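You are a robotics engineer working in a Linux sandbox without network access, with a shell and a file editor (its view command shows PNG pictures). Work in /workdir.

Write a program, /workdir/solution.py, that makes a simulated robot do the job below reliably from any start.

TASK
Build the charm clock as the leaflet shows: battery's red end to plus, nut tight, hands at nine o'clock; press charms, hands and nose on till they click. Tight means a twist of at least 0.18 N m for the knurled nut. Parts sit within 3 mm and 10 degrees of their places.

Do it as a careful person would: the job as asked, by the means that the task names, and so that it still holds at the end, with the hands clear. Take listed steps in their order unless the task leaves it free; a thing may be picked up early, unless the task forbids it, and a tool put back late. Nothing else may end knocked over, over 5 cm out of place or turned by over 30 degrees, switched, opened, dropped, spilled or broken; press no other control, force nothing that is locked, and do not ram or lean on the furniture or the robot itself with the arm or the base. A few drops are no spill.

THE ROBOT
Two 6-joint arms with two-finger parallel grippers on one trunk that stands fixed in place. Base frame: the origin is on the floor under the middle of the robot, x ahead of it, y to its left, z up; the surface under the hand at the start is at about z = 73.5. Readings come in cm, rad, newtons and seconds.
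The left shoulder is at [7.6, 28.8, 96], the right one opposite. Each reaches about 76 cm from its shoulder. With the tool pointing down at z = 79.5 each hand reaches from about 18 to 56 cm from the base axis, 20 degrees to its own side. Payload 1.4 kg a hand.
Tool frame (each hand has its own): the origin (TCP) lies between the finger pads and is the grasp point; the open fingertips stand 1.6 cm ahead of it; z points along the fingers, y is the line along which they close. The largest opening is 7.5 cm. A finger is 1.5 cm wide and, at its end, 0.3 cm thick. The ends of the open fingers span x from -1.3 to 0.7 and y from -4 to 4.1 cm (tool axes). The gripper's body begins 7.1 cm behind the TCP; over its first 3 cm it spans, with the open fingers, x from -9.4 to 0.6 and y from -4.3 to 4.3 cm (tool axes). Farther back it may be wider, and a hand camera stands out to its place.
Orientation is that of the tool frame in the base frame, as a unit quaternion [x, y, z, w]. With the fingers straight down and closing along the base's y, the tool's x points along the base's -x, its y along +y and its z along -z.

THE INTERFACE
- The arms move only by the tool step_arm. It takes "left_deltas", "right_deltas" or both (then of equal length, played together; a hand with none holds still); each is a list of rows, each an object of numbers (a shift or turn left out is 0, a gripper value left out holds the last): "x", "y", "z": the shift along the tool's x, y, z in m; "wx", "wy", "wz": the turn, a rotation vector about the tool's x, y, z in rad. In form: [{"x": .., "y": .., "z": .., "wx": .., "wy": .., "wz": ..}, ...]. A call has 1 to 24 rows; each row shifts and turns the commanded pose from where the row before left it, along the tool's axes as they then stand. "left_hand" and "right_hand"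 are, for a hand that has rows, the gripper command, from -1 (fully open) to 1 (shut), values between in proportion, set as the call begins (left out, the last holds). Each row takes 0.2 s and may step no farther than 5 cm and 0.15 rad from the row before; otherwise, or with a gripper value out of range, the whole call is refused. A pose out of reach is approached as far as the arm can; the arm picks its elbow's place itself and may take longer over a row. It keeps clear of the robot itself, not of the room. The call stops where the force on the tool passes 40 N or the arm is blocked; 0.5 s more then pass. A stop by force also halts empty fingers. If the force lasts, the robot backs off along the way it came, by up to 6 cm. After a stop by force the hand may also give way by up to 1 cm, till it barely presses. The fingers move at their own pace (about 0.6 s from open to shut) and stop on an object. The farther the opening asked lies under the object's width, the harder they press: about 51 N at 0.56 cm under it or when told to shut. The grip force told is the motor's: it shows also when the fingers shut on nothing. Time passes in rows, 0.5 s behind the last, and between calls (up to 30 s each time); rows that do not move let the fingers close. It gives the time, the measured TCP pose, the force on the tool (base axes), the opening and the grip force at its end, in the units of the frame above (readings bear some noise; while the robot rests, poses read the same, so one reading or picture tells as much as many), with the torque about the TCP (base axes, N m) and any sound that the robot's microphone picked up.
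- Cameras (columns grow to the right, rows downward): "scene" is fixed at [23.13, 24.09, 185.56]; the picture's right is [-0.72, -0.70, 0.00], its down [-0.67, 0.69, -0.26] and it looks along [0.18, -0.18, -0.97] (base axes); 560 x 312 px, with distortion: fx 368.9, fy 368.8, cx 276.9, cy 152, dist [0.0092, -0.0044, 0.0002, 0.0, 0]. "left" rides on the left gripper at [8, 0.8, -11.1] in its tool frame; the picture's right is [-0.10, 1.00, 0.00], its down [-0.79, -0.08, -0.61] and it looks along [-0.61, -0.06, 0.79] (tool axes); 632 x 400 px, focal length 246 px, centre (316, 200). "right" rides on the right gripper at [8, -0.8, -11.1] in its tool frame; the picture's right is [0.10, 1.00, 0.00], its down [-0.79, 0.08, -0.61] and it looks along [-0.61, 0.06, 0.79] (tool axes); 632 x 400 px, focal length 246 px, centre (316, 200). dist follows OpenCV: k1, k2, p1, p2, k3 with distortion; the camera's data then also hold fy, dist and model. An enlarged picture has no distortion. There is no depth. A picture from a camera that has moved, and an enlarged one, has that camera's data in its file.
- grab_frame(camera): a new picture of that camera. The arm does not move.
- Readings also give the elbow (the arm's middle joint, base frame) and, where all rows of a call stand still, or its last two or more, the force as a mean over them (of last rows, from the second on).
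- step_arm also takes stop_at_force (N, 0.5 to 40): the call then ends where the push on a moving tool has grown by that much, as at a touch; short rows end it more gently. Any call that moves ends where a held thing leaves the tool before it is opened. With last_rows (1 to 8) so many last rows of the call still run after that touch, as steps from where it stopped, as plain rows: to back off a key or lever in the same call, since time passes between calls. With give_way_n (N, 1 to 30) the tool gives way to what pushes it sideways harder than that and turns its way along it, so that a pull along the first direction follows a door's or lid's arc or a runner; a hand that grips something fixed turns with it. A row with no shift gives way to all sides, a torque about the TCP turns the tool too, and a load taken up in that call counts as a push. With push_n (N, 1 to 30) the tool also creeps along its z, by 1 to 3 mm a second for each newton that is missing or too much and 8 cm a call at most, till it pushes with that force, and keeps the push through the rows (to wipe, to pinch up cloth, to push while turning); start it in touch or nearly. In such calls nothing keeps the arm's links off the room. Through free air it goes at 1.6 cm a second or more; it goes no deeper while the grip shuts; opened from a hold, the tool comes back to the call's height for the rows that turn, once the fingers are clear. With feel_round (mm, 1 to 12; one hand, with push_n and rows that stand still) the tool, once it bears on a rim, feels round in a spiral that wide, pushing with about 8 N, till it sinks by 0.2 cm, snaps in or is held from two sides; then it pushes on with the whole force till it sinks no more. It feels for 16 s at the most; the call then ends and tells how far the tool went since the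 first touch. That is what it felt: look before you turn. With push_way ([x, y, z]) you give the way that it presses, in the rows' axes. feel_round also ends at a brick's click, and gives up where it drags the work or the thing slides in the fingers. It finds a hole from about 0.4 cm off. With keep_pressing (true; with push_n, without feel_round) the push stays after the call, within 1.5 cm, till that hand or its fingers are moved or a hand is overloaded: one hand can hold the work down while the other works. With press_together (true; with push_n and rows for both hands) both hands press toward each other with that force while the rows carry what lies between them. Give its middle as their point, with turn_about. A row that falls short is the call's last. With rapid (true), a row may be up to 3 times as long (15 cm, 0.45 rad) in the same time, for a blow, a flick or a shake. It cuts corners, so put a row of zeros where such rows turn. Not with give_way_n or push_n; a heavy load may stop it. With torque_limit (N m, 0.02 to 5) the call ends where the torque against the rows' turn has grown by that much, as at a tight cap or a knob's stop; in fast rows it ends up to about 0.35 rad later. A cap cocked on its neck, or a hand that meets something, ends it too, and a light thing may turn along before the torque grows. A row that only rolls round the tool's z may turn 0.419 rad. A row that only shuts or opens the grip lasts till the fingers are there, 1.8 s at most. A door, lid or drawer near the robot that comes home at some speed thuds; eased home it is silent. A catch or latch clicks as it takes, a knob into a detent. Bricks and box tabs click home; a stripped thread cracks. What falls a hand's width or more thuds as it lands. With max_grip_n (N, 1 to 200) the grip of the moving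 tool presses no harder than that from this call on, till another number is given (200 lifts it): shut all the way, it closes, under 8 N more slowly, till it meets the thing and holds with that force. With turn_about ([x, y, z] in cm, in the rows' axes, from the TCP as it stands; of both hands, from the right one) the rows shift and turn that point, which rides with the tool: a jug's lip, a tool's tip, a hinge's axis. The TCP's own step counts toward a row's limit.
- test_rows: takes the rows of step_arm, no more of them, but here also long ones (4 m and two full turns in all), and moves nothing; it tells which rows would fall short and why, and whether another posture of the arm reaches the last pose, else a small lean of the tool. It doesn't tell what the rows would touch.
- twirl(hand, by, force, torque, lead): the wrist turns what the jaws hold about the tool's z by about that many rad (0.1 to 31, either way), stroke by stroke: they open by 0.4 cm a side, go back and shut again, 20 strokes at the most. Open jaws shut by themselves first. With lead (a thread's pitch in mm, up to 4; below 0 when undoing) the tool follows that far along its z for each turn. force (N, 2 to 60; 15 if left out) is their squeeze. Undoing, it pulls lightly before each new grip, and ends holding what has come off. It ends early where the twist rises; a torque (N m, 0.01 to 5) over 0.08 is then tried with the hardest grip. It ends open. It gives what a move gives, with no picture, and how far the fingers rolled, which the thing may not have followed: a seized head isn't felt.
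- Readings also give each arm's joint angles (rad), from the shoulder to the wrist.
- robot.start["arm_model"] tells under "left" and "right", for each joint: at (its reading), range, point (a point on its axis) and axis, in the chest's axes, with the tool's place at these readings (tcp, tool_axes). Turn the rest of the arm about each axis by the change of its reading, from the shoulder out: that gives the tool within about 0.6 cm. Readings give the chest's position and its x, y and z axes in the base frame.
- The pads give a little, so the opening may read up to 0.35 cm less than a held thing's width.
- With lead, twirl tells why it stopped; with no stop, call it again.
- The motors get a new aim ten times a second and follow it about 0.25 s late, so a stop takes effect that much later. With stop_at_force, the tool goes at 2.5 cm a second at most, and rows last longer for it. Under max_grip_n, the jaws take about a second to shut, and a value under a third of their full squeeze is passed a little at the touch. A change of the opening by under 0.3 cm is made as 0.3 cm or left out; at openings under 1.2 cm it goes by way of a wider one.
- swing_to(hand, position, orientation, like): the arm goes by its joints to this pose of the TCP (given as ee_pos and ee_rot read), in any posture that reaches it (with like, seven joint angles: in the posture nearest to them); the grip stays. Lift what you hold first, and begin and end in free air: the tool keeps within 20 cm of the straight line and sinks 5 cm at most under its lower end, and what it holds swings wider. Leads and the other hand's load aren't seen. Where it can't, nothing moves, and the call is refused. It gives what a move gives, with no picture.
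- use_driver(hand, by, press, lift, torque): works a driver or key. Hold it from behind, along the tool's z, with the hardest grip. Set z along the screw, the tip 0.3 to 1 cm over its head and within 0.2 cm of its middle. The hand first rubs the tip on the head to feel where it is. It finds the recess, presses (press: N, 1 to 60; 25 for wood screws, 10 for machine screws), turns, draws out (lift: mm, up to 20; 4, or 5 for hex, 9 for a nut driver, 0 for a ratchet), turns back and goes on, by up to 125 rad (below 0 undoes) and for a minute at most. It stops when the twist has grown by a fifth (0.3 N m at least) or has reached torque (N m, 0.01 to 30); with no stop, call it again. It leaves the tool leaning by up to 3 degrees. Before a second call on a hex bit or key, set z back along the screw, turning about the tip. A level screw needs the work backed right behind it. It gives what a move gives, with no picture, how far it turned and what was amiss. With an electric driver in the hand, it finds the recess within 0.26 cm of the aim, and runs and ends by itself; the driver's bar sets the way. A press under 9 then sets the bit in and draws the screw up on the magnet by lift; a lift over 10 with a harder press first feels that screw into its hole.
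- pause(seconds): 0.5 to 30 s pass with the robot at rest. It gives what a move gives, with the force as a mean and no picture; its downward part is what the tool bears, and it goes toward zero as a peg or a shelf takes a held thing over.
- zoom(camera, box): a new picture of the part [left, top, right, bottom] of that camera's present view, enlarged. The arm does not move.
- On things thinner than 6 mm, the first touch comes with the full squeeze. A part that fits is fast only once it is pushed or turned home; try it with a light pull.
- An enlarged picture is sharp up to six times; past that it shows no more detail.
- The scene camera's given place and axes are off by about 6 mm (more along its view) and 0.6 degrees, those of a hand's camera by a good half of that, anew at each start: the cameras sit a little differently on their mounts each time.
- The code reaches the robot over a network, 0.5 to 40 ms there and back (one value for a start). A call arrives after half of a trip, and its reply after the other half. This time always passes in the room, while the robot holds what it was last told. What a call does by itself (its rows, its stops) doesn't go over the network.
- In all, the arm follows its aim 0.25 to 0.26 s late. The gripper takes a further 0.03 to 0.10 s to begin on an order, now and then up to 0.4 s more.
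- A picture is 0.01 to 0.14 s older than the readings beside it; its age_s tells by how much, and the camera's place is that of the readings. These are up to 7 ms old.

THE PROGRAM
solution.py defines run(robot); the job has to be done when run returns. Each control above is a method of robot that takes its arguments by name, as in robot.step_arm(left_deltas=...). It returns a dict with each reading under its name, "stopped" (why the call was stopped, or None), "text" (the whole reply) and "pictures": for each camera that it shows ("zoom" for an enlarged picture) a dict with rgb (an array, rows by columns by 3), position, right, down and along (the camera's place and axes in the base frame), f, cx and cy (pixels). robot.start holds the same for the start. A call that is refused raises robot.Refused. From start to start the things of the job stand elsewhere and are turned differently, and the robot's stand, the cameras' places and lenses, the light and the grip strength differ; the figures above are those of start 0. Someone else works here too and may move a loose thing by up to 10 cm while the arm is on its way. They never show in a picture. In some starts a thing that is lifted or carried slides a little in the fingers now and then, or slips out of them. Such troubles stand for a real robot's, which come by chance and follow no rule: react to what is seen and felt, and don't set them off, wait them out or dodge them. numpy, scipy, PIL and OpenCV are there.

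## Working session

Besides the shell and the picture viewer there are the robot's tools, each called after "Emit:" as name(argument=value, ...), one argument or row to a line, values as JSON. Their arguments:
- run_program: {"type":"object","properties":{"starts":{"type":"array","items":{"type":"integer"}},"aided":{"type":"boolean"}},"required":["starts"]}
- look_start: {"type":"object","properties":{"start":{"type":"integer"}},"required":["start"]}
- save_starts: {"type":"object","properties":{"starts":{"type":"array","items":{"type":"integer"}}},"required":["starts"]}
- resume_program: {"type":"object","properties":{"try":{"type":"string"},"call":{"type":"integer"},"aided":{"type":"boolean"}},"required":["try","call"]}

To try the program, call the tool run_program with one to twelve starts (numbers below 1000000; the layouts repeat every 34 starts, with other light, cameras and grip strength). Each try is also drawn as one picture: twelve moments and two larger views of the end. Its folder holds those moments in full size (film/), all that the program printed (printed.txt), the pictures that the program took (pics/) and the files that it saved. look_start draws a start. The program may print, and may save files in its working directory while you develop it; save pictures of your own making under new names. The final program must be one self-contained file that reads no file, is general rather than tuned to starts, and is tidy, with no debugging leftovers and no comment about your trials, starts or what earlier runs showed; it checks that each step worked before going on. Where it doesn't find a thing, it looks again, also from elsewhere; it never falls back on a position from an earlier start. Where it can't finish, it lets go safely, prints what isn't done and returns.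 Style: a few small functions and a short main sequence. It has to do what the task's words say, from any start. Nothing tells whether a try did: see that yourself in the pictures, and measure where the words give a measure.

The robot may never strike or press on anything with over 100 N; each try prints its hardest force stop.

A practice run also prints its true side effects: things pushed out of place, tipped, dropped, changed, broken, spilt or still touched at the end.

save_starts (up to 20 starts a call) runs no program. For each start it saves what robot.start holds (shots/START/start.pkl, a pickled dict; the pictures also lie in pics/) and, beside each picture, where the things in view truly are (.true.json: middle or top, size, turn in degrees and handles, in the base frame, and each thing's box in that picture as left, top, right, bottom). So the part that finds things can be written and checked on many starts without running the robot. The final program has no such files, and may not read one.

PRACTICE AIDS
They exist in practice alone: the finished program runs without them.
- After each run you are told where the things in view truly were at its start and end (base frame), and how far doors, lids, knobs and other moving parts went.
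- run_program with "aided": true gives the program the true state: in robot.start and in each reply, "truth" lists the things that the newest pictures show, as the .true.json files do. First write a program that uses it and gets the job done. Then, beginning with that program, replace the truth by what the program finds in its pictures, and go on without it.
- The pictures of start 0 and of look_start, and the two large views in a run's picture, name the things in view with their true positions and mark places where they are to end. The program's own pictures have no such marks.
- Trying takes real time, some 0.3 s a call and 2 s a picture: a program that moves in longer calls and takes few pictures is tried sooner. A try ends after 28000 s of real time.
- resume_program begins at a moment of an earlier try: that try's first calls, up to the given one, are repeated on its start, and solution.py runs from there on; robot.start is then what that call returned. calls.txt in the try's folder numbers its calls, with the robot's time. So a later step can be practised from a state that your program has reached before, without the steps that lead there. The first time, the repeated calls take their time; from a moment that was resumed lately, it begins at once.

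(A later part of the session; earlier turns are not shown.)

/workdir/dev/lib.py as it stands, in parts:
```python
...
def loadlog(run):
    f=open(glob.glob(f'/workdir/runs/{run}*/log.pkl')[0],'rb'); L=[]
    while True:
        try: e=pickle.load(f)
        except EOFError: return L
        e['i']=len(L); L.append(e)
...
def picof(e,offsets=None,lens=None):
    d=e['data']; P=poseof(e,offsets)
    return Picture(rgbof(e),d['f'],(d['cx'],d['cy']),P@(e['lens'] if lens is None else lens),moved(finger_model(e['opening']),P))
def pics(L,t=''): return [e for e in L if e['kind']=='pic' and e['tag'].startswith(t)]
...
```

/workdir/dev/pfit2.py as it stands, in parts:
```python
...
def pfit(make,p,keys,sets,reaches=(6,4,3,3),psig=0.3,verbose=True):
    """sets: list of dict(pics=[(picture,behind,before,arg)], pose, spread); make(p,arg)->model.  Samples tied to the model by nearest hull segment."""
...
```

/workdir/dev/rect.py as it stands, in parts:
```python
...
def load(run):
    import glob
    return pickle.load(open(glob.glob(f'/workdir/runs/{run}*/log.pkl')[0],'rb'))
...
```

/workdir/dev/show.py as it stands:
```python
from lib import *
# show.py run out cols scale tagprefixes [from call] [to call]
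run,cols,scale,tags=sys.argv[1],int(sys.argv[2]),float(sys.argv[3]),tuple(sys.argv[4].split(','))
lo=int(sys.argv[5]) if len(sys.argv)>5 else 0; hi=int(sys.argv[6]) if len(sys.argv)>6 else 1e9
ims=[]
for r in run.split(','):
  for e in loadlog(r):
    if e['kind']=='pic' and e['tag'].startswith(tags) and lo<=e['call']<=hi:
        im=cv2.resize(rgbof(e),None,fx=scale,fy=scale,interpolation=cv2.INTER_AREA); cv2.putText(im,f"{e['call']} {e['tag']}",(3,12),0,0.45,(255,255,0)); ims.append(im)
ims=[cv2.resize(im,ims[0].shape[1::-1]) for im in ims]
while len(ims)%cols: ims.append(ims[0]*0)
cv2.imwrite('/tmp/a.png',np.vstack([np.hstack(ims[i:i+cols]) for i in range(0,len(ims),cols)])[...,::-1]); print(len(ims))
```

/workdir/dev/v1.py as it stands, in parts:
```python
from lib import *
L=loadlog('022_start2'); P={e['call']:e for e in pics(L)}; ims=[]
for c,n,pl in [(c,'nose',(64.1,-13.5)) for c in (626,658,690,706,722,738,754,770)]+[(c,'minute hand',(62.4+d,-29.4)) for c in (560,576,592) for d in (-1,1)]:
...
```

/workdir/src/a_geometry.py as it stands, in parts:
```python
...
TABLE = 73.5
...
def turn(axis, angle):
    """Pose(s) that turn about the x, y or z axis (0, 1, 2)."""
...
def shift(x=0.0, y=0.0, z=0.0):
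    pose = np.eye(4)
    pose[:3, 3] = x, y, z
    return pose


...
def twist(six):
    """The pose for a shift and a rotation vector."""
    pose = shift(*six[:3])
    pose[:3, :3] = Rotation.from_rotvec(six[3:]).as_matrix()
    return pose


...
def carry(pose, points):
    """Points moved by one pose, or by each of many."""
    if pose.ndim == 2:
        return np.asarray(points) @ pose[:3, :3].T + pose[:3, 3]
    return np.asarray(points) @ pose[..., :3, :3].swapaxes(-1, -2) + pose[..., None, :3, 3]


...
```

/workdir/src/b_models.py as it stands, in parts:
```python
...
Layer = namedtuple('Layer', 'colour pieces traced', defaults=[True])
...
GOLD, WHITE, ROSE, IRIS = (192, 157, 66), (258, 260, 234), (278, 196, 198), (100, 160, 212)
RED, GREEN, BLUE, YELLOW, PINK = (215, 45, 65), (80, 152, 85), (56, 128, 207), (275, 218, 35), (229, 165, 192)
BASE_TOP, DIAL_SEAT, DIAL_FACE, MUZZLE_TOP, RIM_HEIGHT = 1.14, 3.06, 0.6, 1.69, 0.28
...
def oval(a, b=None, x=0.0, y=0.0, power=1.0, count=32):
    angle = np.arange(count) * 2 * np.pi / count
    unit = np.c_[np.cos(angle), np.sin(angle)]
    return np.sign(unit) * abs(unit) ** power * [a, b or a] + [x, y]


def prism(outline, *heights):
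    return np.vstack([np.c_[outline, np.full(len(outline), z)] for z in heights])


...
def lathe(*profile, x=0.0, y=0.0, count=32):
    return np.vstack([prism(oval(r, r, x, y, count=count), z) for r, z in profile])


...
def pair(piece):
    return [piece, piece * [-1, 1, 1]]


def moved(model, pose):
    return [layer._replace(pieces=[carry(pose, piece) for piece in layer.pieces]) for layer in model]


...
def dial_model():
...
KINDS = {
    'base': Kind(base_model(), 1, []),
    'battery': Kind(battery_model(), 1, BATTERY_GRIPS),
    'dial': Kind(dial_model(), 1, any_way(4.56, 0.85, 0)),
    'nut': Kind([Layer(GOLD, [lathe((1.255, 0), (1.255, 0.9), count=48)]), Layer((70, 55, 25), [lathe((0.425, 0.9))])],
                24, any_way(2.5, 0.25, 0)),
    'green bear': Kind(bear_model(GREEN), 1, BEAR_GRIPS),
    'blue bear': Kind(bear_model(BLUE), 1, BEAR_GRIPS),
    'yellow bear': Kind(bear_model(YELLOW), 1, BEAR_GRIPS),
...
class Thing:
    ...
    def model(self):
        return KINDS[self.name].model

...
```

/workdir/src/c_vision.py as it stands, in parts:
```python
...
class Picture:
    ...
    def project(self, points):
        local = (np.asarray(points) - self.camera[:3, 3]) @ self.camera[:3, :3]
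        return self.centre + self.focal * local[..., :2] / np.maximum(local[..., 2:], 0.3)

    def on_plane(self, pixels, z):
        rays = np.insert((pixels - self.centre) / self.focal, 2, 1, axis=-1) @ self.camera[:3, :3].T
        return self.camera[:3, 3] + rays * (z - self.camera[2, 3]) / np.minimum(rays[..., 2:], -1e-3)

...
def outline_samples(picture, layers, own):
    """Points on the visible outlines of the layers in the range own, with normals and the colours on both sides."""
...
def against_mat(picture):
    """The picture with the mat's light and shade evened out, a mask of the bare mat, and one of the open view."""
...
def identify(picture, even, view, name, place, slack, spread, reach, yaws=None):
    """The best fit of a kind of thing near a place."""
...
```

```bash
cd /workdir; cat runs/023_start2/text.txt | cut -c1-130 | tail -22; cd dev; python show.py 023_start2 8 0.38 part
```

```text
[584] held minute hand 0.98 [ 0.    0.03 -0.02 -0.4   0.11 -0.6 ] 1.36
[587] put [-0.08  0.07  0.02] [-2.7, 0.7, 0.8]
[589] route nose 1.68 right [ 32. -16.] pitch 36.0 cost 1.0 width 1.7
[593] hover nose 0.74 0.37 [-0.08 -0.2  -0.04] -2.52 z -0.04
[600] at part [0.25 0.04 0.16] dz -0.28
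[602] gripped 1.6 1.7
[604] held nose 0.32 [-0.01 -0.01 -0.09 -0.04  0.13  0.17] 1.6
[606] put [-0.13  0.29 -0.24] [-0.5, -0.5, 0.5]
[608] route nose 0.02 left final pitch 0.0 cost 0.01 width 1.7
[612] hover nose 0.7 0.37 [-0.32  0.1   0.29] -25.92 z 0.29
[614] at part [ 0.07 -0.03  0.07] dz -0.07
[616] gripped 1.63 1.7
[618] held nose 0.46 [-0.14  0.01 -0.04  0.   -0.01  0.93] 1.63
[621] put [0.09 0.01 0.02] [0.9, -0.7, 4.7]
[623] SNAP laid
[626] clock 0.89 [ 0.23 -0.03 -0.03 -0.05 -0.26  0.21] z -0.04
[637] clock 0.87 [-0.01 -0.01  0.05  0.09 -0.01  0.03] z 0.01
[649] clock 0.88 [-0.15 -0.01 -0.06 -0.08  0.12 -0.02] z -0.04
[660] clock 0.68 [ 0.06 -0.03  0.04  0.1  -0.06  0.02] z -0.01
[671] clock 0.93 [-0.05  0.04 -0.02  0.03  0.02 -0.05] z -0.02
[683] clock 0.82 [ 0.04 -0.22 -0.1  -0.73  0.   -0.02] z -0.13
[694] clock 0.7 [-0.01  0.17  0.11  0.63 -0.11 -0.03] z -0.01
56
```

View /tmp/a.png

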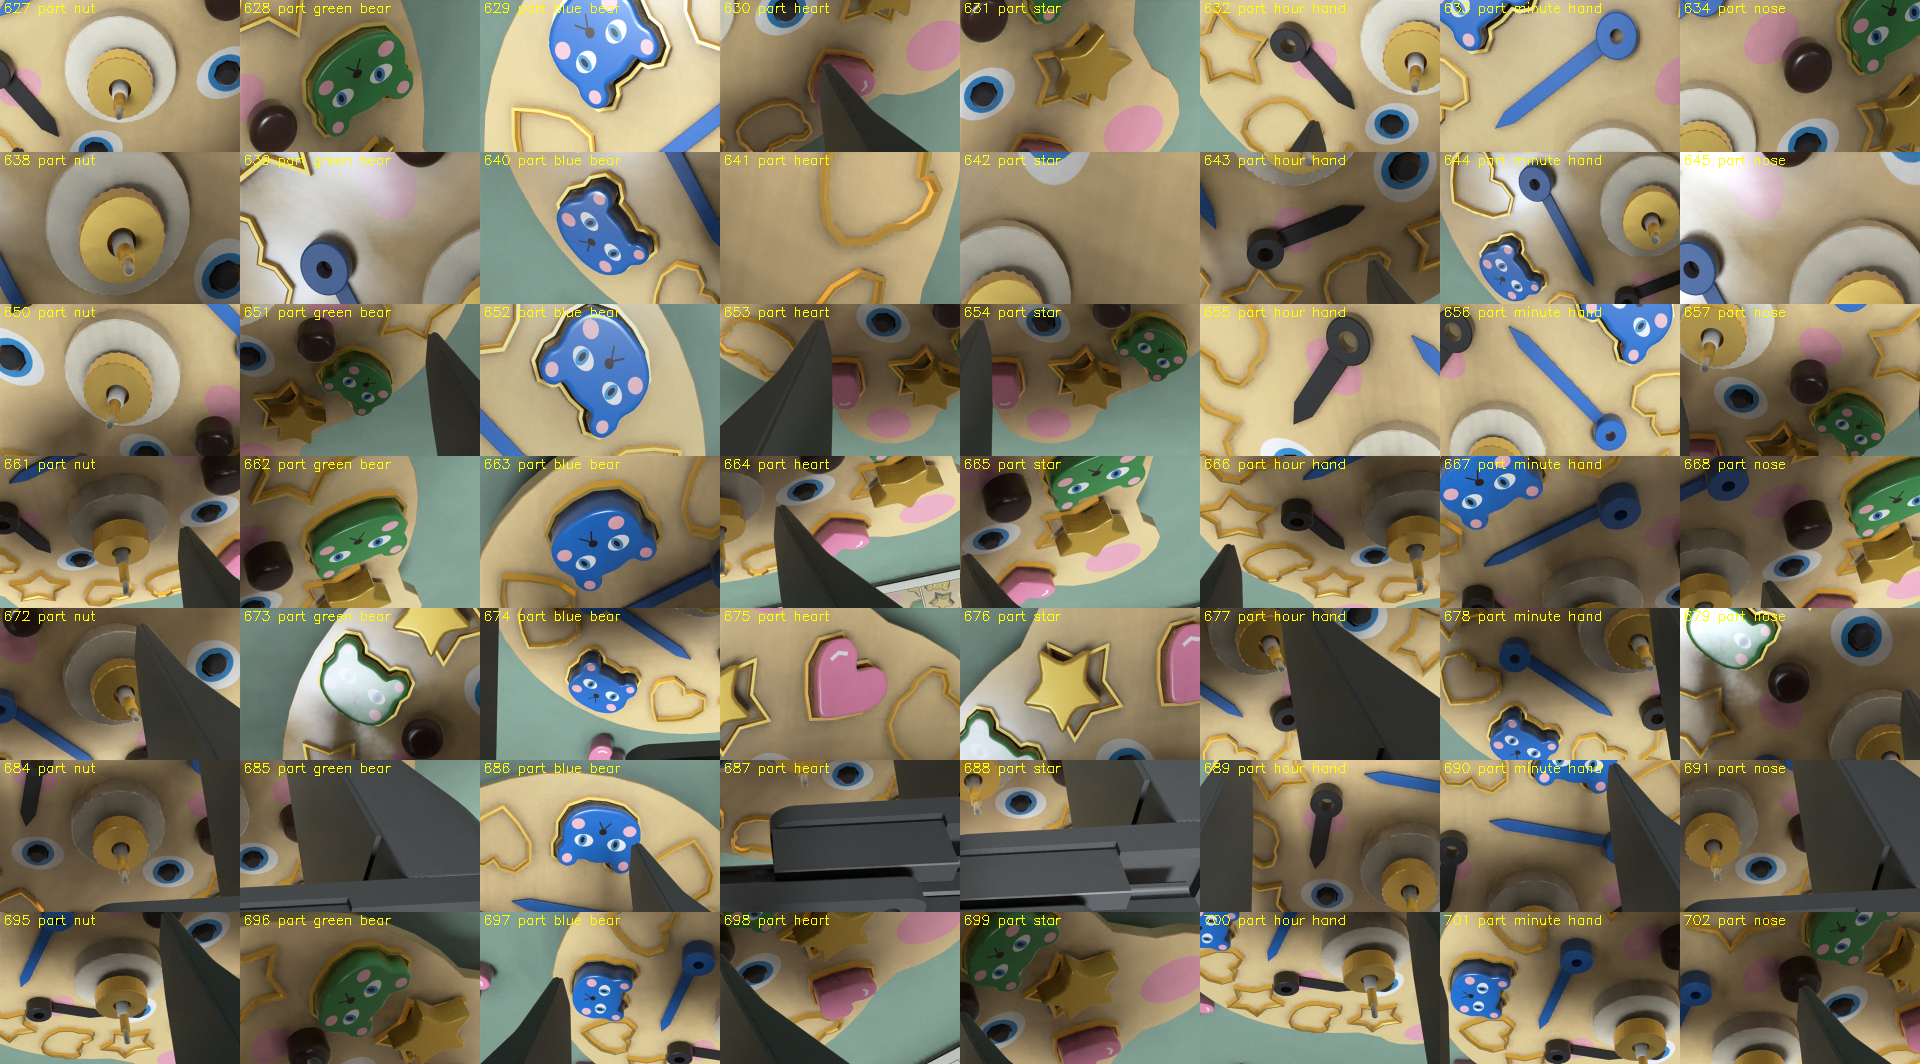

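```bash
cd /workdir/dev; cat > p4.py <<'E'
from pfit2 import *
import sys
L=loadlog('023_start2'); views,fitted=pickle.load(open('/workdir/runs/023_start2/views.pkl','rb')); fitted=dict(fitted)
LL={'021':loadlog('021_start2'),'022':loadlog('022_start2'),'023':L}
DIAL=moved([l._replace(traced=False) for l in dial_model()],shift(z=DIAL_SEAT))
def dialpics(name,skip=()):
    out=[]
    for e in pics(L,'part '+name):
        if e['call'] in skip: continue
        B=[p for c,p in views if c<e['call']][-1]; pic=picof(e); pic.camera=inv(B)@pic.camera; pic.fingers=moved(pic.fingers,inv(B)); pic.call=e['call']
        out.append((pic,DIAL,pic.fingers,None))
    return out
def single(run,call,name):
    e=[e for e in pics(LL[run]) if e['call']==call][0]; pic=picof(e); pic.call=call
    best=None
    for z in ([(e['pose']@[0,0,1.6,1])[2]-0.4] if e['tag']=='held' else [TABLE]):
        place=pic.on_plane(pic.size/2.,z+0.5)-[0,0,0.5]; even,_,view=against_mat(pic)
        t=identify(pic,even,view,name,place,1.5,(0.3,0.3,0.4,0.02,0.02,0.15),0.25)
    print(call,name,round(t.share,2),end='; ')
    return dict(pics=[(pic,[],pic.fingers,None)],pose=t.pose,spread=np.array([0.3,0.3,0.4,0.012,0.012,0.1]))
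def bev(outline,low,high,bevel):
    outline=np.asarray(outline,float); along=np.roll(outline,-1,0)-np.roll(outline,1,0)
    outward=along[:,::-1]*[1,-1]/norm(along,axis=1,keepdims=True)*bevel
    steps=[(1-np.cos(a),z) for a in np.radians([0,25,50,90]) for z in (low+bevel*(1-np.sin(a)),high-bevel*(1-np.sin(a)))]
    return np.vstack([prism(outline-i*outward,z) for i,z in steps])
def show(make,p,sets,x,cols=4,scale=0.75):
    ims=[]
    for s,d in zip(sets,x):
        T=s['pose']@twist(d)
        for pic,behind,before,arg in s['pics']:
            m=moved(make(p,arg),T); P=outline_samples(pic,list(behind)+m+list(before),range(len(behind),len(behind)+len(m)))[0]
            if len(P)<30: continue
            uv=pic.project(P); c=(uv.min(0)+uv.max(0))/2; h=np.ptp(uv,axis=0).max()/2+12; k=190/h
            im=cv2.warpAffine(pic.rgb,np.array([[k,0,190-k*(c[0]-0.5)-0.5],[0,k,190-k*(c[1]-0.5)-0.5]]),(380,380),flags=cv2.INTER_CUBIC)
            im=(255*(im/max(np.percentile(im,99),1)).clip(0,1)**0.7).astype(np.uint8)
            for u in ((uv-c)*k+190).astype(int): im[u[1]:u[1]+1,u[0]:u[0]+1]=(255,0,0) if 'bear' in sys.argv[1] or 'minute' in sys.argv[1] else (0,0,255)
            cv2.putText(im,str(pic.call),(3,12),0,0.45,(255,255,0)); ims.append(im)
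    ims=ims[:10]
    while len(ims)%5: ims.append(ims[0]*0)
    cv2.imwrite('/tmp/a.png',np.vstack([np.hstack(ims[i:i+5]) for i in range(0,len(ims),5)])[...,::-1])
ON=np.array([0.3,0.3,0.02,0.003,0.003,0.1]); FREE=np.array([0.3,0.3,0.2,0.1,0.1,0.1])
w=sys.argv[1]
if 'hand' in w:
    def make(p,arg=None):
        blade=[[-p['w'],0.3],[p['w'],0.3],[p['w'],p['l']-p['t']],[0,p['l']],[-p['w'],p['l']-p['t']]]; c=KINDS[w].model[0].colour
        return [Layer(c,[prism(blade,p['z0'],p['z1']),bev(oval(p['r']),0,p['h'],p['b'])]),Layer(tuple(np.multiply(c,0.4)),[lathe((p['hole'],p['h']))],False)]
    p=dict(w=0.39,l=4.2,t=0.7,z0=0,z1=0.2,r=0.74,h=0.8,b=0.04,hole=0.31)
    if w[0]=='m': p.update(w=0.26,l=6.1,hole=0.23)
    sets=[dict(pics=dialpics(w),pose=fitted[w],spread=ON)]+[single('022',c,w) for c in ((546,554) if w[0]=='h' else (592,603,611,617))]
    p,x=pfit(make,p,[k for k in p if k!='hole'],sets,(14,10,6,4,3,3),0.1)
if w=='nose':
    def make(p,arg=None):
        a=np.radians(np.arange(0,91,15))
        return [Layer((75,48,42),[lathe((p['r']-p['c'],0),(p['r'],p['c']),*zip(p['r']-p['a']+p['a']*np.cos(a),p['h']-p['b']+p['b']*np.sin(a)))])]
    p=dict(r=0.85,h=1.33,a=0.46,b=0.39,c=0.03)
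    sets=[dict(pics=dialpics(w,(645,691)),pose=fitted[w],spread=ON)]+[single('022',c,w) for c in (626,658,738,754)]+[single('023',612,w)]
    p,x=pfit(make,p,list(p),sets,(14,10,6,4,3,3),0.1)
if w=='bear':
    A=np.radians(np.arange(-90,91,15))
    def half(p): return np.c_[np.cos(A),np.sin(A)]*np.array([p[f'r{i}'] for i in range(len(A))])[:,None]*[1.4,1]+[0,-0.085]
    def make(p,c):
        h=half(p); body=[bev(np.vstack([h,h[-2:0:-1]*[-1,1]]),0,p['h'],p['b'])]+pair(bev(oval(p['ea'],p['eb'],p['ex'],p['ey'],count=24),0,p['h'],p['b']))
        spots=pair(prism(oval(p['sa'],p['sa'],p['sx'],p['sy']),p['h']))+pair(prism(oval(p['ca'],p['cb'],p['cx'],p['cy']),p['h']))
        return [Layer(c,body),Layer((245,215,220),spots),Layer(WHITE,pair(prism(oval(p['wa'],p['wb'],p['wx'],p['wy']),p['h']))),Layer(IRIS,pair(prism(oval(0.17,0.25,p['wx'],p['wy']),p['h'])),False)]
    p=dict(h=1.1,b=0.15,ea=0.46,eb=0.5,ex=1.15,ey=0.89,sa=0.21,sx=1.2,sy=1.04,ca=0.27,cb=0.23,cx=1.06,cy=-0.45,wa=0.385,wb=0.27,wx=0.685,wy=0.19)
    for i,a in enumerate(A): p[f'r{i}']=(abs(np.cos(a)*1.4/1.585)**(2/0.75)+abs(np.sin(a)/1.145)**(2/0.75))**(-0.75/2)
    sets=[single('021',c,n) for c,n in ((201,'green bear'),(210,'green bear'),(217,'green bear'),(225,'green bear'),(242,'blue bear'),(251,'blue bear'))]
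    for s,c in zip(sets,[GREEN]*4+[BLUE]*2): s['pics']=[s['pics'][0][:3]+(c,)]
    for n,c,skip in (('green bear',GREEN,(639,673,685)),('blue bear',BLUE,())): sets.append(dict(pics=[q[:3]+(c,) for q in dialpics(n,skip)],pose=fitted[n],spread=ON))
    p,x=pfit(make,p,list(p),sets,(8,6,4,3,3),0.05); print(half(p).round(2).tolist())
if w=='heart':
    A=np.radians([-111,-107,-100,-85,-60,-35,-15,5,25,45,65,85,105,125,145]); C=np.array([0.55,0.25])
    def half(p): return C+np.c_[np.cos(A),np.sin(A)]*np.array([p[f'r{i}'] for i in range(len(A))])[:,None]
    def make(p,c=None): return [Layer(PINK,pair(bev(np.vstack([half(p),[[-0.4,-0.1],[-0.3,-0.9]]]),0,p['h'],p['b'])))]
    p=dict(h=1.1,b=0.18,**{f'r{i}':r for i,r in enumerate([1.65,1.57,1.36,1.07,0.84,0.79,0.81,0.86,0.9,0.92,0.91,0.87,0.8,0.71,0.62])})
    sets=[single('021',c,w) for c in (267,272,275,285,292,295)]+[dict(pics=dialpics(w,(641,687)),pose=fitted[w]@shift(0.1,0.1,0.15),spread=FREE)]
    p,x=pfit(make,p,list(p),sets,(16,12,8,6,4,3,3),0.06); print(half(p).round(2).tolist())
if w=='star':
    def make(p,c=None):
        f=np.array([[p['w0'],0],[p['w1'],0.8],[p['w2'],1.38],[p['w3'],p['t']-0.03],[0.01,p['t']]]); g=np.array([[0.5,0],[p['v0'],0.6],[p['v1'],0.95]])
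        rays=[bev(np.vstack([q,q[::-1]*[-1,1]]),0,p['h'],p['b']) for q in (f,g)]
        return [Layer(GOLD,[carry(turn(2,k*2*np.pi/5),r) for k in range(5) for r in rays])]
    p=dict(h=1.1,b=0.1,w0=0.45,w1=0.39,w2=0.11,w3=0.06,t=1.51,v0=0.55,v1=0.3)
    sets=[single('021',c,w) for c in (422,430,433,441,449,455,466)]+[dict(pics=dialpics(w,(642,688)),pose=fitted[w]@shift(0,0,0.28),spread=FREE)]
    p,x=pfit(make,p,[k for k in p if k!='w0'],sets,(16,12,8,6,4,3,3),0.06)
print(np.array(x)); show(make,p,sets,x); pickle.dump(p,open(f'/tmp/p_{w}.pkl','wb'))
E
python p4.py "hour hand" | cut -c1-300;  python p4.py "minute hand" | cut -c1-300; cp /tmp/a.png /tmp/b.png; python p4.py nose| cut -c1-300; python -c "
import cv2,numpy as np
cv2.imwrite('/tmp/a.png',np.vstack([cv2.imread('/tmp/b.png')[:380],cv2.imread('/tmp/a.png')]))"
```

```text
546 hour hand 0.95; 554 hour hand 0.91; rms 0.258 inl 0.52 w=0.396 l=4.232? t=0.759? z0=0.051? z1=0.163 r=0.748 h=0.778? b=0.002?
[[-0.02 -0.03 -0.   -0.   -0.   -0.  ]
 [-0.    0.06 -0.07  0.   -0.    0.  ]
 [ 0.   -0.02  0.04  0.    0.   -0.  ]]
592 minute hand 1.0; 603 minute hand 0.53; 611 minute hand 0.95; 617 minute hand 0.94; rms 0.272 inl 0.87 w=0.274 l=6.157 t=0.764? z0=0.028 z1=0.192 r=0.744 h=0.845? b=0.063?
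[[-0.04 -0.19  0.01  0.   -0.   -0.01]
 [-0.    0.03 -0.05  0.   -0.    0.  ]
 [ 0.02  0.05 -0.04  0.    0.    0.  ]
 [ 0.01 -0.02 -0.   -0.    0.    0.  ]
 [-0.01 -0.03  0.01 -0.    0.   -0.  ]]
626 nose 0.73; 658 nose 0.7; 738 nose 0.76; 754 nose 0.79; 612 nose 0.71; rms 0.273 inl 0.44 r=0.854 h=1.304? a=0.465? b=0.386? c=-0.003
[[-0.12  0.02 -0.   -0.   -0.   -0.  ]
 [ 0.03  0.01  0.   -0.    0.    0.01]
 [-0.01 -0.    0.03  0.    0.   -0.01]
 [ 0.   -0.    0.03 -0.    0.   -0.01]
 [ 0.04  0.01  0.   -0.    0.   -0.02]
 [-0.01  0.    0.01  0.   -0.   -0.01]]
```

View /tmp/a.png

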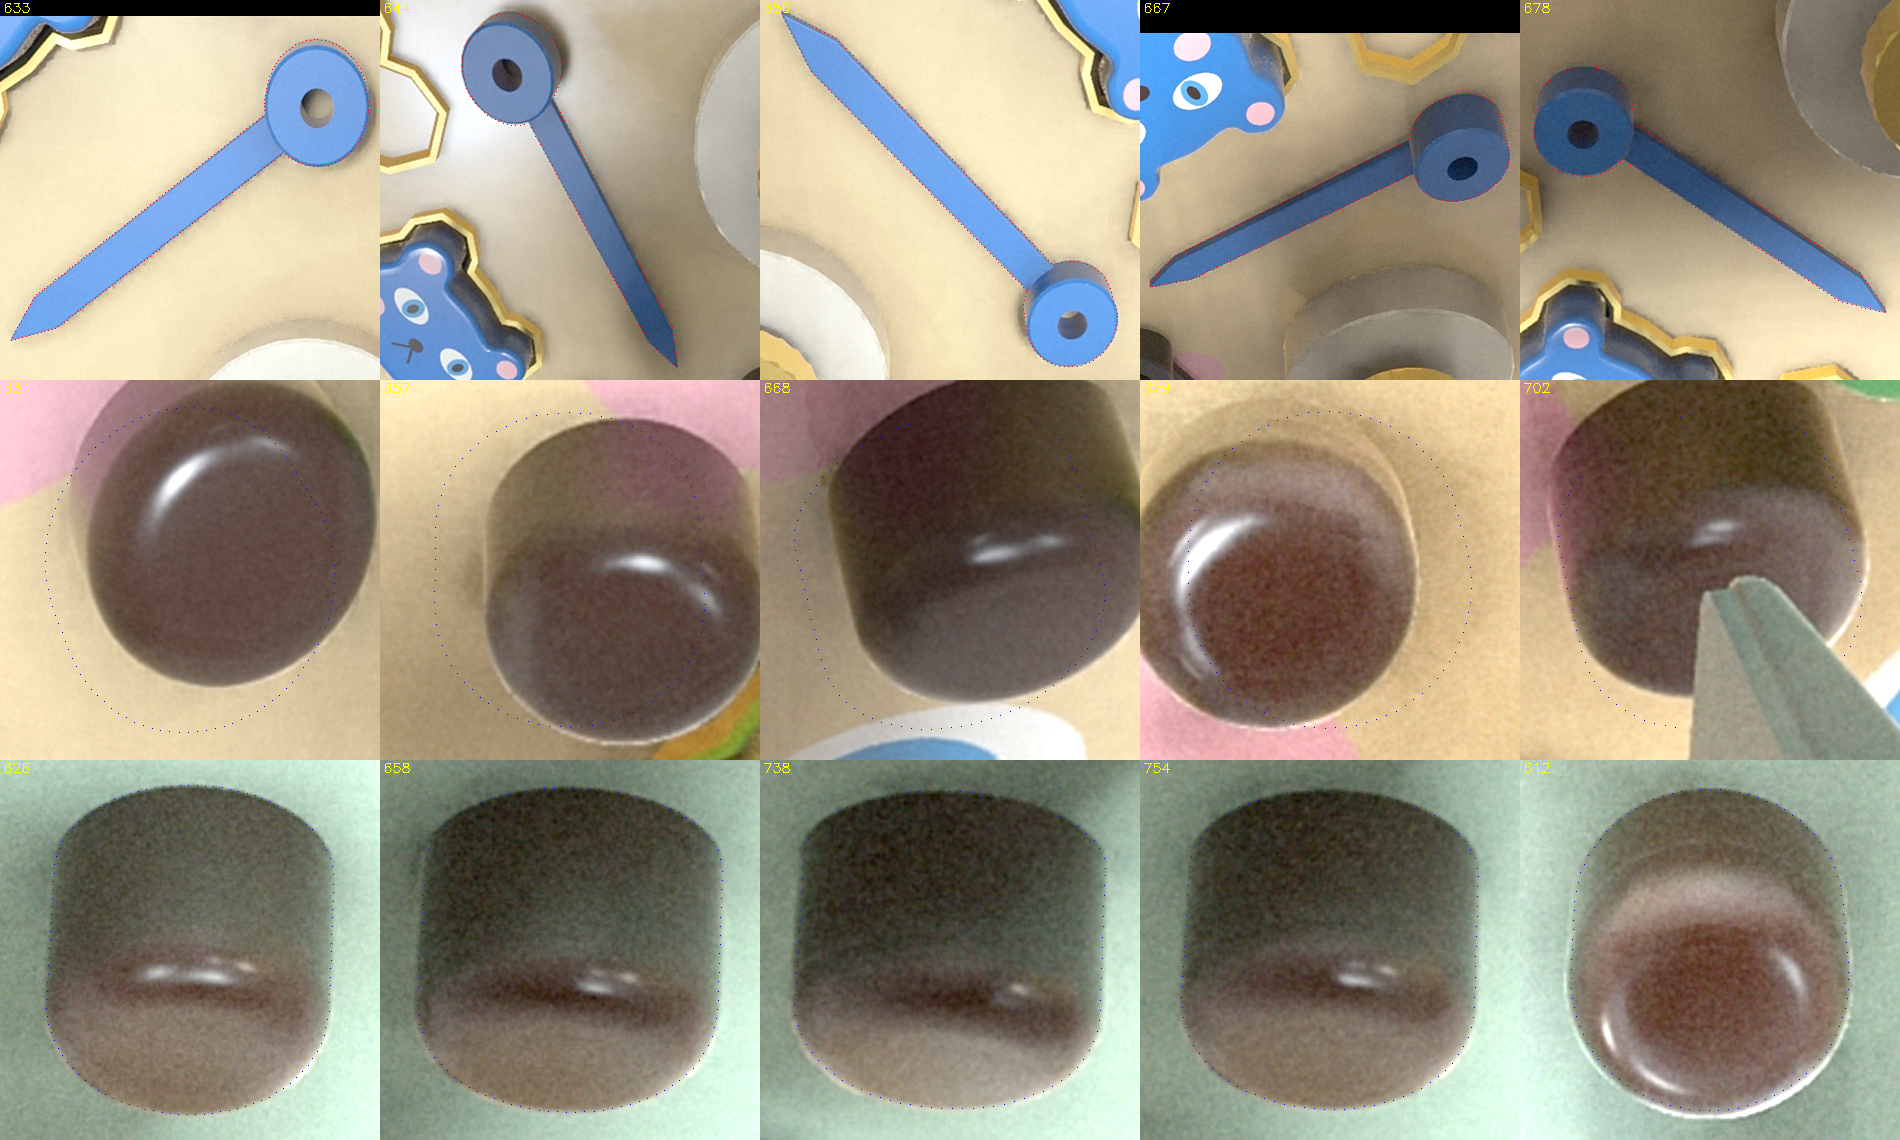

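```bash
cd /workdir; ls; wc -l src/* dev/*; cat dev/mk.sh
```

```text
__pycache__
dev
pics
runs
shots
solution.py
src
start0
       78 src/a_geometry.py
      210 src/b_models.py
      244 src/c_vision.py
      200 src/d_arm.py
       85 src/e_calibrate.py
      137 src/f_bench.py
       71 src/g_plan.py
       71 src/h_handle.py
       24 src/i_fit.py
   462698 dev/basesets.pkl
      129 dev/cal.pkl
       85 dev/core0.py
       56 dev/dbg.py
   356297 dev/dialsets.pkl
       48 dev/e1.py
       55 dev/e2.py
       20 dev/e3.py
       22 dev/e4.py
       14 dev/e5.py
       27 dev/k1.py
       11 dev/k2.py
       95 dev/kin0.py
       26 dev/kin1.py
       47 dev/lib.py
       80 dev/m0.py
        5 dev/mk.sh
       13 dev/mont.py
      233 dev/obs.pkl
       22 dev/obs.py
       20 dev/p3.py
       86 dev/p4.py
        2 dev/parts.pkl
       58 dev/pfit.py
       42 dev/pfit2.py
       20 dev/r1.py
       28 dev/rect.py
       12 dev/show.py
        9 dev/show2.py
       10 dev/t.py
       12 dev/t2.py
       11 dev/t3.py
       26 dev/t4.py
       17 dev/t5.py
       13 dev/t6.py
        6 dev/v1.py
       31 dev/x1.py
       31 dev/x2.py
        8 dev/x3.py
       33 dev/x4.py
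       32 dev/x5.py
       19 dev/x6.py
       26 dev/x7.py
       45 dev/x8.py
       16 dev/x9.py
   821716 total
#!/bin/bash
# mk.sh script [run call]
cd /workdir; cat src/[a-y]_*.py dev/dbg.py "$1" > solution.py
if [ -n "$2" ]; then echo "STATE='$(base64 -w0 runs/$2/state_$3.pkl)'" >> solution.py; fi
python -m py_compile solution.py
```

```bash
cd /workdir; cat src/a_geometry.py src/b_models.py
```

```text
"""Builds the charm clock in the leaflet's order: battery, dial, nut, bears, hearts, stars, hands, nose.

Parts are found by matching solid models to the pictures. Each arm calibrates itself on the clock's base,
and every fit is steered by the hand camera. Lengths are in cm, poses are 4 x 4 matrices in the base frame.
"""
from collections import namedtuple
from dataclasses import dataclass

import cv2
import numpy as np
from numpy.linalg import inv, norm
from scipy import ndimage
from scipy.optimize import least_squares
from scipy.spatial.transform import Rotation

TABLE = 73.5


class Trouble(Exception):
    """A step did not work out."""


# ---------------------------------------------------------------- geometry

def turn(axis, angle):
    """Pose(s) that turn about the x, y or z axis (0, 1, 2)."""
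    angle = np.asarray(angle, float)
    pose = np.tile(np.eye(4), angle.shape + (1, 1))
    i, j = (axis + 1) % 3, (axis + 2) % 3
    pose[..., i, i] = pose[..., j, j] = np.cos(angle)
    pose[..., j, i], pose[..., i, j] = np.sin(angle), -np.sin(angle)
    return pose


def shift(x=0.0, y=0.0, z=0.0):
    pose = np.eye(4)
    pose[:3, 3] = x, y, z
    return pose


def flat(x, y, z, yaw):
    return shift(x, y, z) @ turn(2, yaw)


def twist(six):
    """The pose for a shift and a rotation vector."""
    pose = shift(*six[:3])
    pose[:3, :3] = Rotation.from_rotvec(six[3:]).as_matrix()
    return pose


def untwist(pose):
    return np.concatenate([pose[..., :3, 3], Rotation.from_matrix(pose[..., :3, :3]).as_rotvec()], -1)


def carry(pose, points):
    """Points moved by one pose, or by each of many."""
    if pose.ndim == 2:
        return np.asarray(points) @ pose[:3, :3].T + pose[:3, 3]
    return np.asarray(points) @ pose[..., :3, :3].swapaxes(-1, -2) + pose[..., None, :3, 3]


def yaw_of(pose):
    return np.arctan2(pose[1, 0] - pose[0, 1], pose[0, 0] + pose[1, 1])


def lean_of(pose):
    return np.arccos(np.clip(pose[2, 2], -1, 1))


def wrap(angle, period=2 * np.pi):
    return (angle + period / 2) % period - period / 2


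def apart(a, b):
    return norm(a[:2, 3] - b[:2, 3])


# ---------------------------------------------------------------- solid models
# A model is a list of layers, painted in order. A layer is a union of convex point clouds of one colour.

Layer = namedtuple('Layer', 'colour pieces traced', defaults=[True])

MAT, WOOD, TAN, BLACK = (150, 175, 150), (206, 174, 119), (248, 220, 155), (59, 58, 54)
GOLD, WHITE, ROSE, IRIS = (192, 157, 66), (258, 260, 234), (278, 196, 198), (100, 160, 212)
RED, GREEN, BLUE, YELLOW, PINK = (215, 45, 65), (80, 152, 85), (56, 128, 207), (275, 218, 35), (229, 165, 192)
BASE_TOP, DIAL_SEAT, DIAL_FACE, MUZZLE_TOP, RIM_HEIGHT = 1.14, 3.06, 0.6, 1.69, 0.28
SHAFT = ((0.394, 5.56), (0.304, 6.35), (0.217, 7.35), (0.141, 8.19))
BATTERY_Y, RING = -5.58, 8.3
# Sections through a finger: tool z, least and greatest x, thickness.
FINGER = np.array([[1.6, -0.39, 0.49, 0.24], [1.48, -0.75, 0.615, 0.275], [-1.15, -2.67, 0.615, 0.75], [-5.2, -5.45, 0.615, 2.44]])


def oval(a, b=None, x=0.0, y=0.0, power=1.0, count=32):
    angle = np.arange(count) * 2 * np.pi / count
    unit = np.c_[np.cos(angle), np.sin(angle)]
    return np.sign(unit) * abs(unit) ** power * [a, b or a] + [x, y]


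def prism(outline, *heights):
    return np.vstack([np.c_[outline, np.full(len(outline), z)] for z in heights])


def block(x0, x1, y0, y1, *heights):
    return prism([[x0, y0], [x1, y0], [x1, y1], [x0, y1]], *heights)


def lathe(*profile, x=0.0, y=0.0, count=32):
    return np.vstack([prism(oval(r, r, x, y, count=count), z) for r, z in profile])


def bevelled(outline, low, high, bevel):
    outline = np.asarray(outline, float)
    along = np.roll(outline, -1, 0) - np.roll(outline, 1, 0)
    outward = along[:, ::-1] * [1, -1] / norm(along, axis=1, keepdims=True) * bevel
    steps = ((0.3, low + 0.3 * bevel), (0, low + bevel), (0, high - bevel), (0.3, high - 0.3 * bevel), (1, high))
    return np.vstack([prism(outline - inset * outward, z) for inset, z in steps])


def pair(piece):
    return [piece, piece * [-1, 1, 1]]


def moved(model, pose):
    return [layer._replace(pieces=[carry(pose, piece) for piece in layer.pieces]) for layer in model]


def points_of(model):
    return np.vstack([piece for layer in model for piece in layer.pieces])


def shaft_model(low):
    lows = [low] + [top for _, top in SHAFT]
    colours = ((163, 140, 66), (150, 148, 128), (163, 140, 66), (137, 135, 110))
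    return [Layer(colour, [lathe((r, max(z, low)), (r, top))])
            for colour, z, (r, top) in zip(colours, lows, SHAFT) if top > low]


def base_model():
    top, y = BASE_TOP, BATTERY_Y
    corners = np.vstack([oval(0.3, 0.3, i, j, count=12) for i in (-2.49, 2.49) for j in (-2.49, 2.49)])
    black = [bevelled(cv2.convexHull(corners.astype(np.float32))[:, 0], top, DIAL_SEAT, 0.29)]
    black += pair(lathe((0.78, top), (0.78, DIAL_SEAT), x=3.6, y=3.0))
    black += pair(lathe((0.48, top), (0.48, 3.78), (0.29, 3.97), x=3.6, y=3.0))
    black += pair(block(2.63, 2.91, y - 1.06, y + 1.06, top, 2.0))
    for side in (-1, 1):
        black += pair(block(1.32, 2.91, y + side * 0.78, y + side * 1.06, top, 2.0))
    posts = [lathe((0.6, top), (0.6, DIAL_SEAT), x=i, y=j) for i in (-5.9, 5.9) for j in (-5.9, 5.9)]
    minus, plus = pair(block(-4.21, -3.36, y - 0.09, y + 0.09, top))
    return [Layer(WOOD, [lathe((9.37, 0), (9.37, top), count=96)]),
            Layer((191, 80, 62), [plus, block(3.69, 3.88, y - 0.42, y + 0.42, top)]), Layer(BLACK, [minus]),
            Layer(WOOD, posts, False), Layer(BLACK, black)] + shaft_model(DIAL_SEAT)


def dial_model():
    face, disc = DIAL_FACE, oval(10.56, count=120)
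    brow = pair(prism([[0, 0], [10.2, 2.8], [9.9, 5.6], [5.7, 9.7], [4.0, 9.8]], 0, face))
    ears = pair(prism(oval(2.6, 2.6, 8.05, 8.05), 0, face))
    return [Layer(TAN, [prism(np.vstack([disc[55:], disc[:6]]), 0, face), prism(disc[23:38], 0, face)]),
            Layer(TAN, brow + ears + [prism(np.vstack([disc[23:38] * 0.99, [[-8, 0], [8, 0]]]), face)], False),
            Layer(ROSE, pair(prism(oval(1.3, 1.3, 8.49, 8.49), face)) + pair(prism(oval(1.11, 0.81, 4.4, -1.6), face))),
            Layer(WHITE, pair(prism(oval(1.41, 1.11, 3.6, 3.0), face))),
            Layer(IRIS, pair(prism(oval(0.85, 0.85, 3.6, 3.0), face))),
            Layer(BLACK, pair(prism(oval(0.56, 0.56, 3.6, 3.0), face)), False),
            Layer(WHITE, [lathe((2.28, face), (2.28, MUZZLE_TOP), count=64)]),
            Layer(BLACK, [lathe((0.43, MUZZLE_TOP))])]


def bear_model(colour):
    body = [bevelled(oval(1.585, 1.145, 0, -0.085, 0.75, 48), 0, 1.1, 0.15)]
    body += pair(bevelled(oval(0.46, 0.5, 1.15, 0.89, count=24), 0, 1.1, 0.15))
    spots = pair(prism(oval(0.21, 0.21, 1.2, 1.04), 1.1)) + pair(prism(oval(0.27, 0.23, 1.06, -0.45), 1.1))
    return [Layer(colour, body), Layer((245, 215, 220), spots),
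            Layer(WHITE, pair(prism(oval(0.385, 0.27, 0.685, 0.19), 1.1))),
            Layer(IRIS, pair(prism(oval(0.17, 0.25, 0.685, 0.19), 1.1)), False)]


def heart_model():
    lobe = oval(0.645, 0.665, 0.75, 0.45, count=28)[np.arange(-1, 13)]
    half = np.vstack([[[0, -1.28], [0.1, -1.26], [0.83, -0.57], [1.2, -0.17]], lobe, [[-0.4, -0.1], [-0.3, -0.9]]])
    return [Layer(PINK, pair(bevelled(half, 0, 1.1, 0.18)))]


def star_model():
    flank = np.array([[0.5, 0], [0.48, 0.68], [0.3, 1.0], [0.085, 1.43], [0.03, 1.51]])
    ray = bevelled(np.vstack([flank, flank[::-1] * [-1, 1]]), 0, 1.1, 0.1)
    return [Layer(GOLD, [carry(turn(2, k * 2 * np.pi / 5), ray) for k in range(5)])]


def hand_model(colour, length, half_width, hole):
    blade = [[-half_width, 0.3], [half_width, 0.3], [half_width, length - 0.7], [0, length], [-half_width, length - 0.7]]
    return [Layer(colour, [prism(blade, 0, 0.2), lathe((0.74, 0), (0.74, 0.8))]),
            Layer(tuple(np.multiply(colour, 0.4)), [lathe((hole, 0.8))], False)]


def nose_model():
    angle = np.radians(np.arange(0, 91, 15))
    return [Layer((75, 48, 42), [lathe((0.82, 0), (0.85, 0.03), *zip(0.39 + 0.46 * np.cos(angle), 0.94 + 0.39 * np.sin(angle)))])]


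def battery_model():
    cell = [Layer(GREEN, [lathe((0.69, -2.45), (0.69, 1.33))]), Layer((175, 60, 52), [lathe((0.69, 1.33), (0.69, 2.45))])]
    return moved(cell, shift(z=0.7) @ turn(1, np.pi / 2))


def finger_model(opening):
    """The fingers and the gripper's body in the tool frame."""
    def slab(*levels):
        return np.vstack([block(x0, x1, opening / 2, opening / 2 + thick, z) for z, x0, x1, thick in levels])
    tip, root = slab(*FINGER[:3]), slab(*FINGER[2:])
    return [Layer(BLACK, [tip, tip * [1, -1, 1], root, root * [1, -1, 1]]),
            Layer(BLACK, [block(-9.4, 1.0, -6.5, 6.5, -6.6, -11)], False)]


# A grip: the heading across the jaws and its middle in the part's frame, the width there, the fingertips' height,
# and a cost (from 3 up it only serves to fetch the part).
Grip = namedtuple('Grip', 'heading x y width tip cost')
Kind = namedtuple('Kind', 'model symmetry grips')


def both_ways(*grips):
    return [grip._replace(heading=np.radians(grip.heading + half)) for grip in grips for half in (0, 180)]


def any_way(width, tip, cost, y=0.0):
    return both_ways(*[Grip(heading, 0, y, width, tip, cost) for heading in range(0, 180, 15)])


BEAR_GRIPS = both_ways(Grip(90, 0, 0.1, 3.17, 0.45, 0), Grip(0, 0, -0.1, 2.4, 0.45, 0.5)) + any_way(3.3, 0.3, 4)
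HEART_GRIPS = both_ways(Grip(135, 0.1, -0.15, 2.35, 0.45, 0), Grip(45, -0.1, -0.15, 2.35, 0.45, 0),
                        Grip(90, 0, 0.4, 2.8, 0.45, 0.7)) + any_way(2.7, 0.3, 4, 0.1)
STAR_GRIPS = both_ways(*[Grip(a, -0.2 * np.sin(np.radians(a)), 0.2 * np.cos(np.radians(a)), 2.65, 0.45, 0)
                         for a in range(0, 360, 72)])
HAND_GRIPS = both_ways(*[Grip(90 + a, 0, 0, 1.48, 0.22, abs(a) / 30) for a in (-20, -10, 0, 10, 20)]) + any_way(1.48, 0.33, 5)
BATTERY_GRIPS = both_ways(Grip(0, 0, 0, 1.38, 0.3, 0), Grip(90, 0, 0, 4.9, 0.3, 3),
                          *[Grip(a, 0, 0, 2.0, 0.3, 3 + abs(a) / 20) for a in (-45, -30, -15, 15, 30, 45)])
KINDS = {
    'base': Kind(base_model(), 1, []),
    'battery': Kind(battery_model(), 1, BATTERY_GRIPS),
    'dial': Kind(dial_model(), 1, any_way(4.56, 0.85, 0)),
    'nut': Kind([Layer(GOLD, [lathe((1.255, 0), (1.255, 0.9), count=48)]), Layer((70, 55, 25), [lathe((0.425, 0.9))])],
                24, any_way(2.5, 0.25, 0)),
    'green bear': Kind(bear_model(GREEN), 1, BEAR_GRIPS),
    'blue bear': Kind(bear_model(BLUE), 1, BEAR_GRIPS),
    'yellow bear': Kind(bear_model(YELLOW), 1, BEAR_GRIPS),
    'red bear': Kind(bear_model(RED), 1, BEAR_GRIPS),
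    'heart': Kind(heart_model(), 1, HEART_GRIPS),
    'star': Kind(star_model(), 5, STAR_GRIPS),
    'hour hand': Kind(hand_model((54, 53, 50), 4.2, 0.39, 0.31), 1, HAND_GRIPS),
    'minute hand': Kind(hand_model((66, 118, 195), 6.1, 0.26, 0.23), 1, HAND_GRIPS),
    'nose': Kind(nose_model(), 24, any_way(1.7, 0.25, 0)),
}


@dataclass(eq=False)
class Thing:
    """A thing, with the share of its outline and the likeness of its colours where it was seen."""
    name: str
    pose: np.ndarray
    share: float = 0.0
    likeness: float = 0.0

    @property
    def score(self):
        return self.share + self.likeness

    @property
    def model(self):
        return KINDS[self.name].model

    @property
    def layers(self):
        return moved(self.model, self.pose)

    @property
    def middle(self):
        points = points_of(self.model)
        return carry(self.pose, (points.min(0) + points.max(0)) / 2)

    def overlaps(self, other):
        return norm((self.middle - other.middle)[:2]) < 2.2

    def turns(self):
        """The poses in which it looks the same as now."""
        symmetry = KINDS[self.name].symmetry
        return self.pose @ turn(2, np.arange(symmetry) * 2 * np.pi / symmetry)
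```

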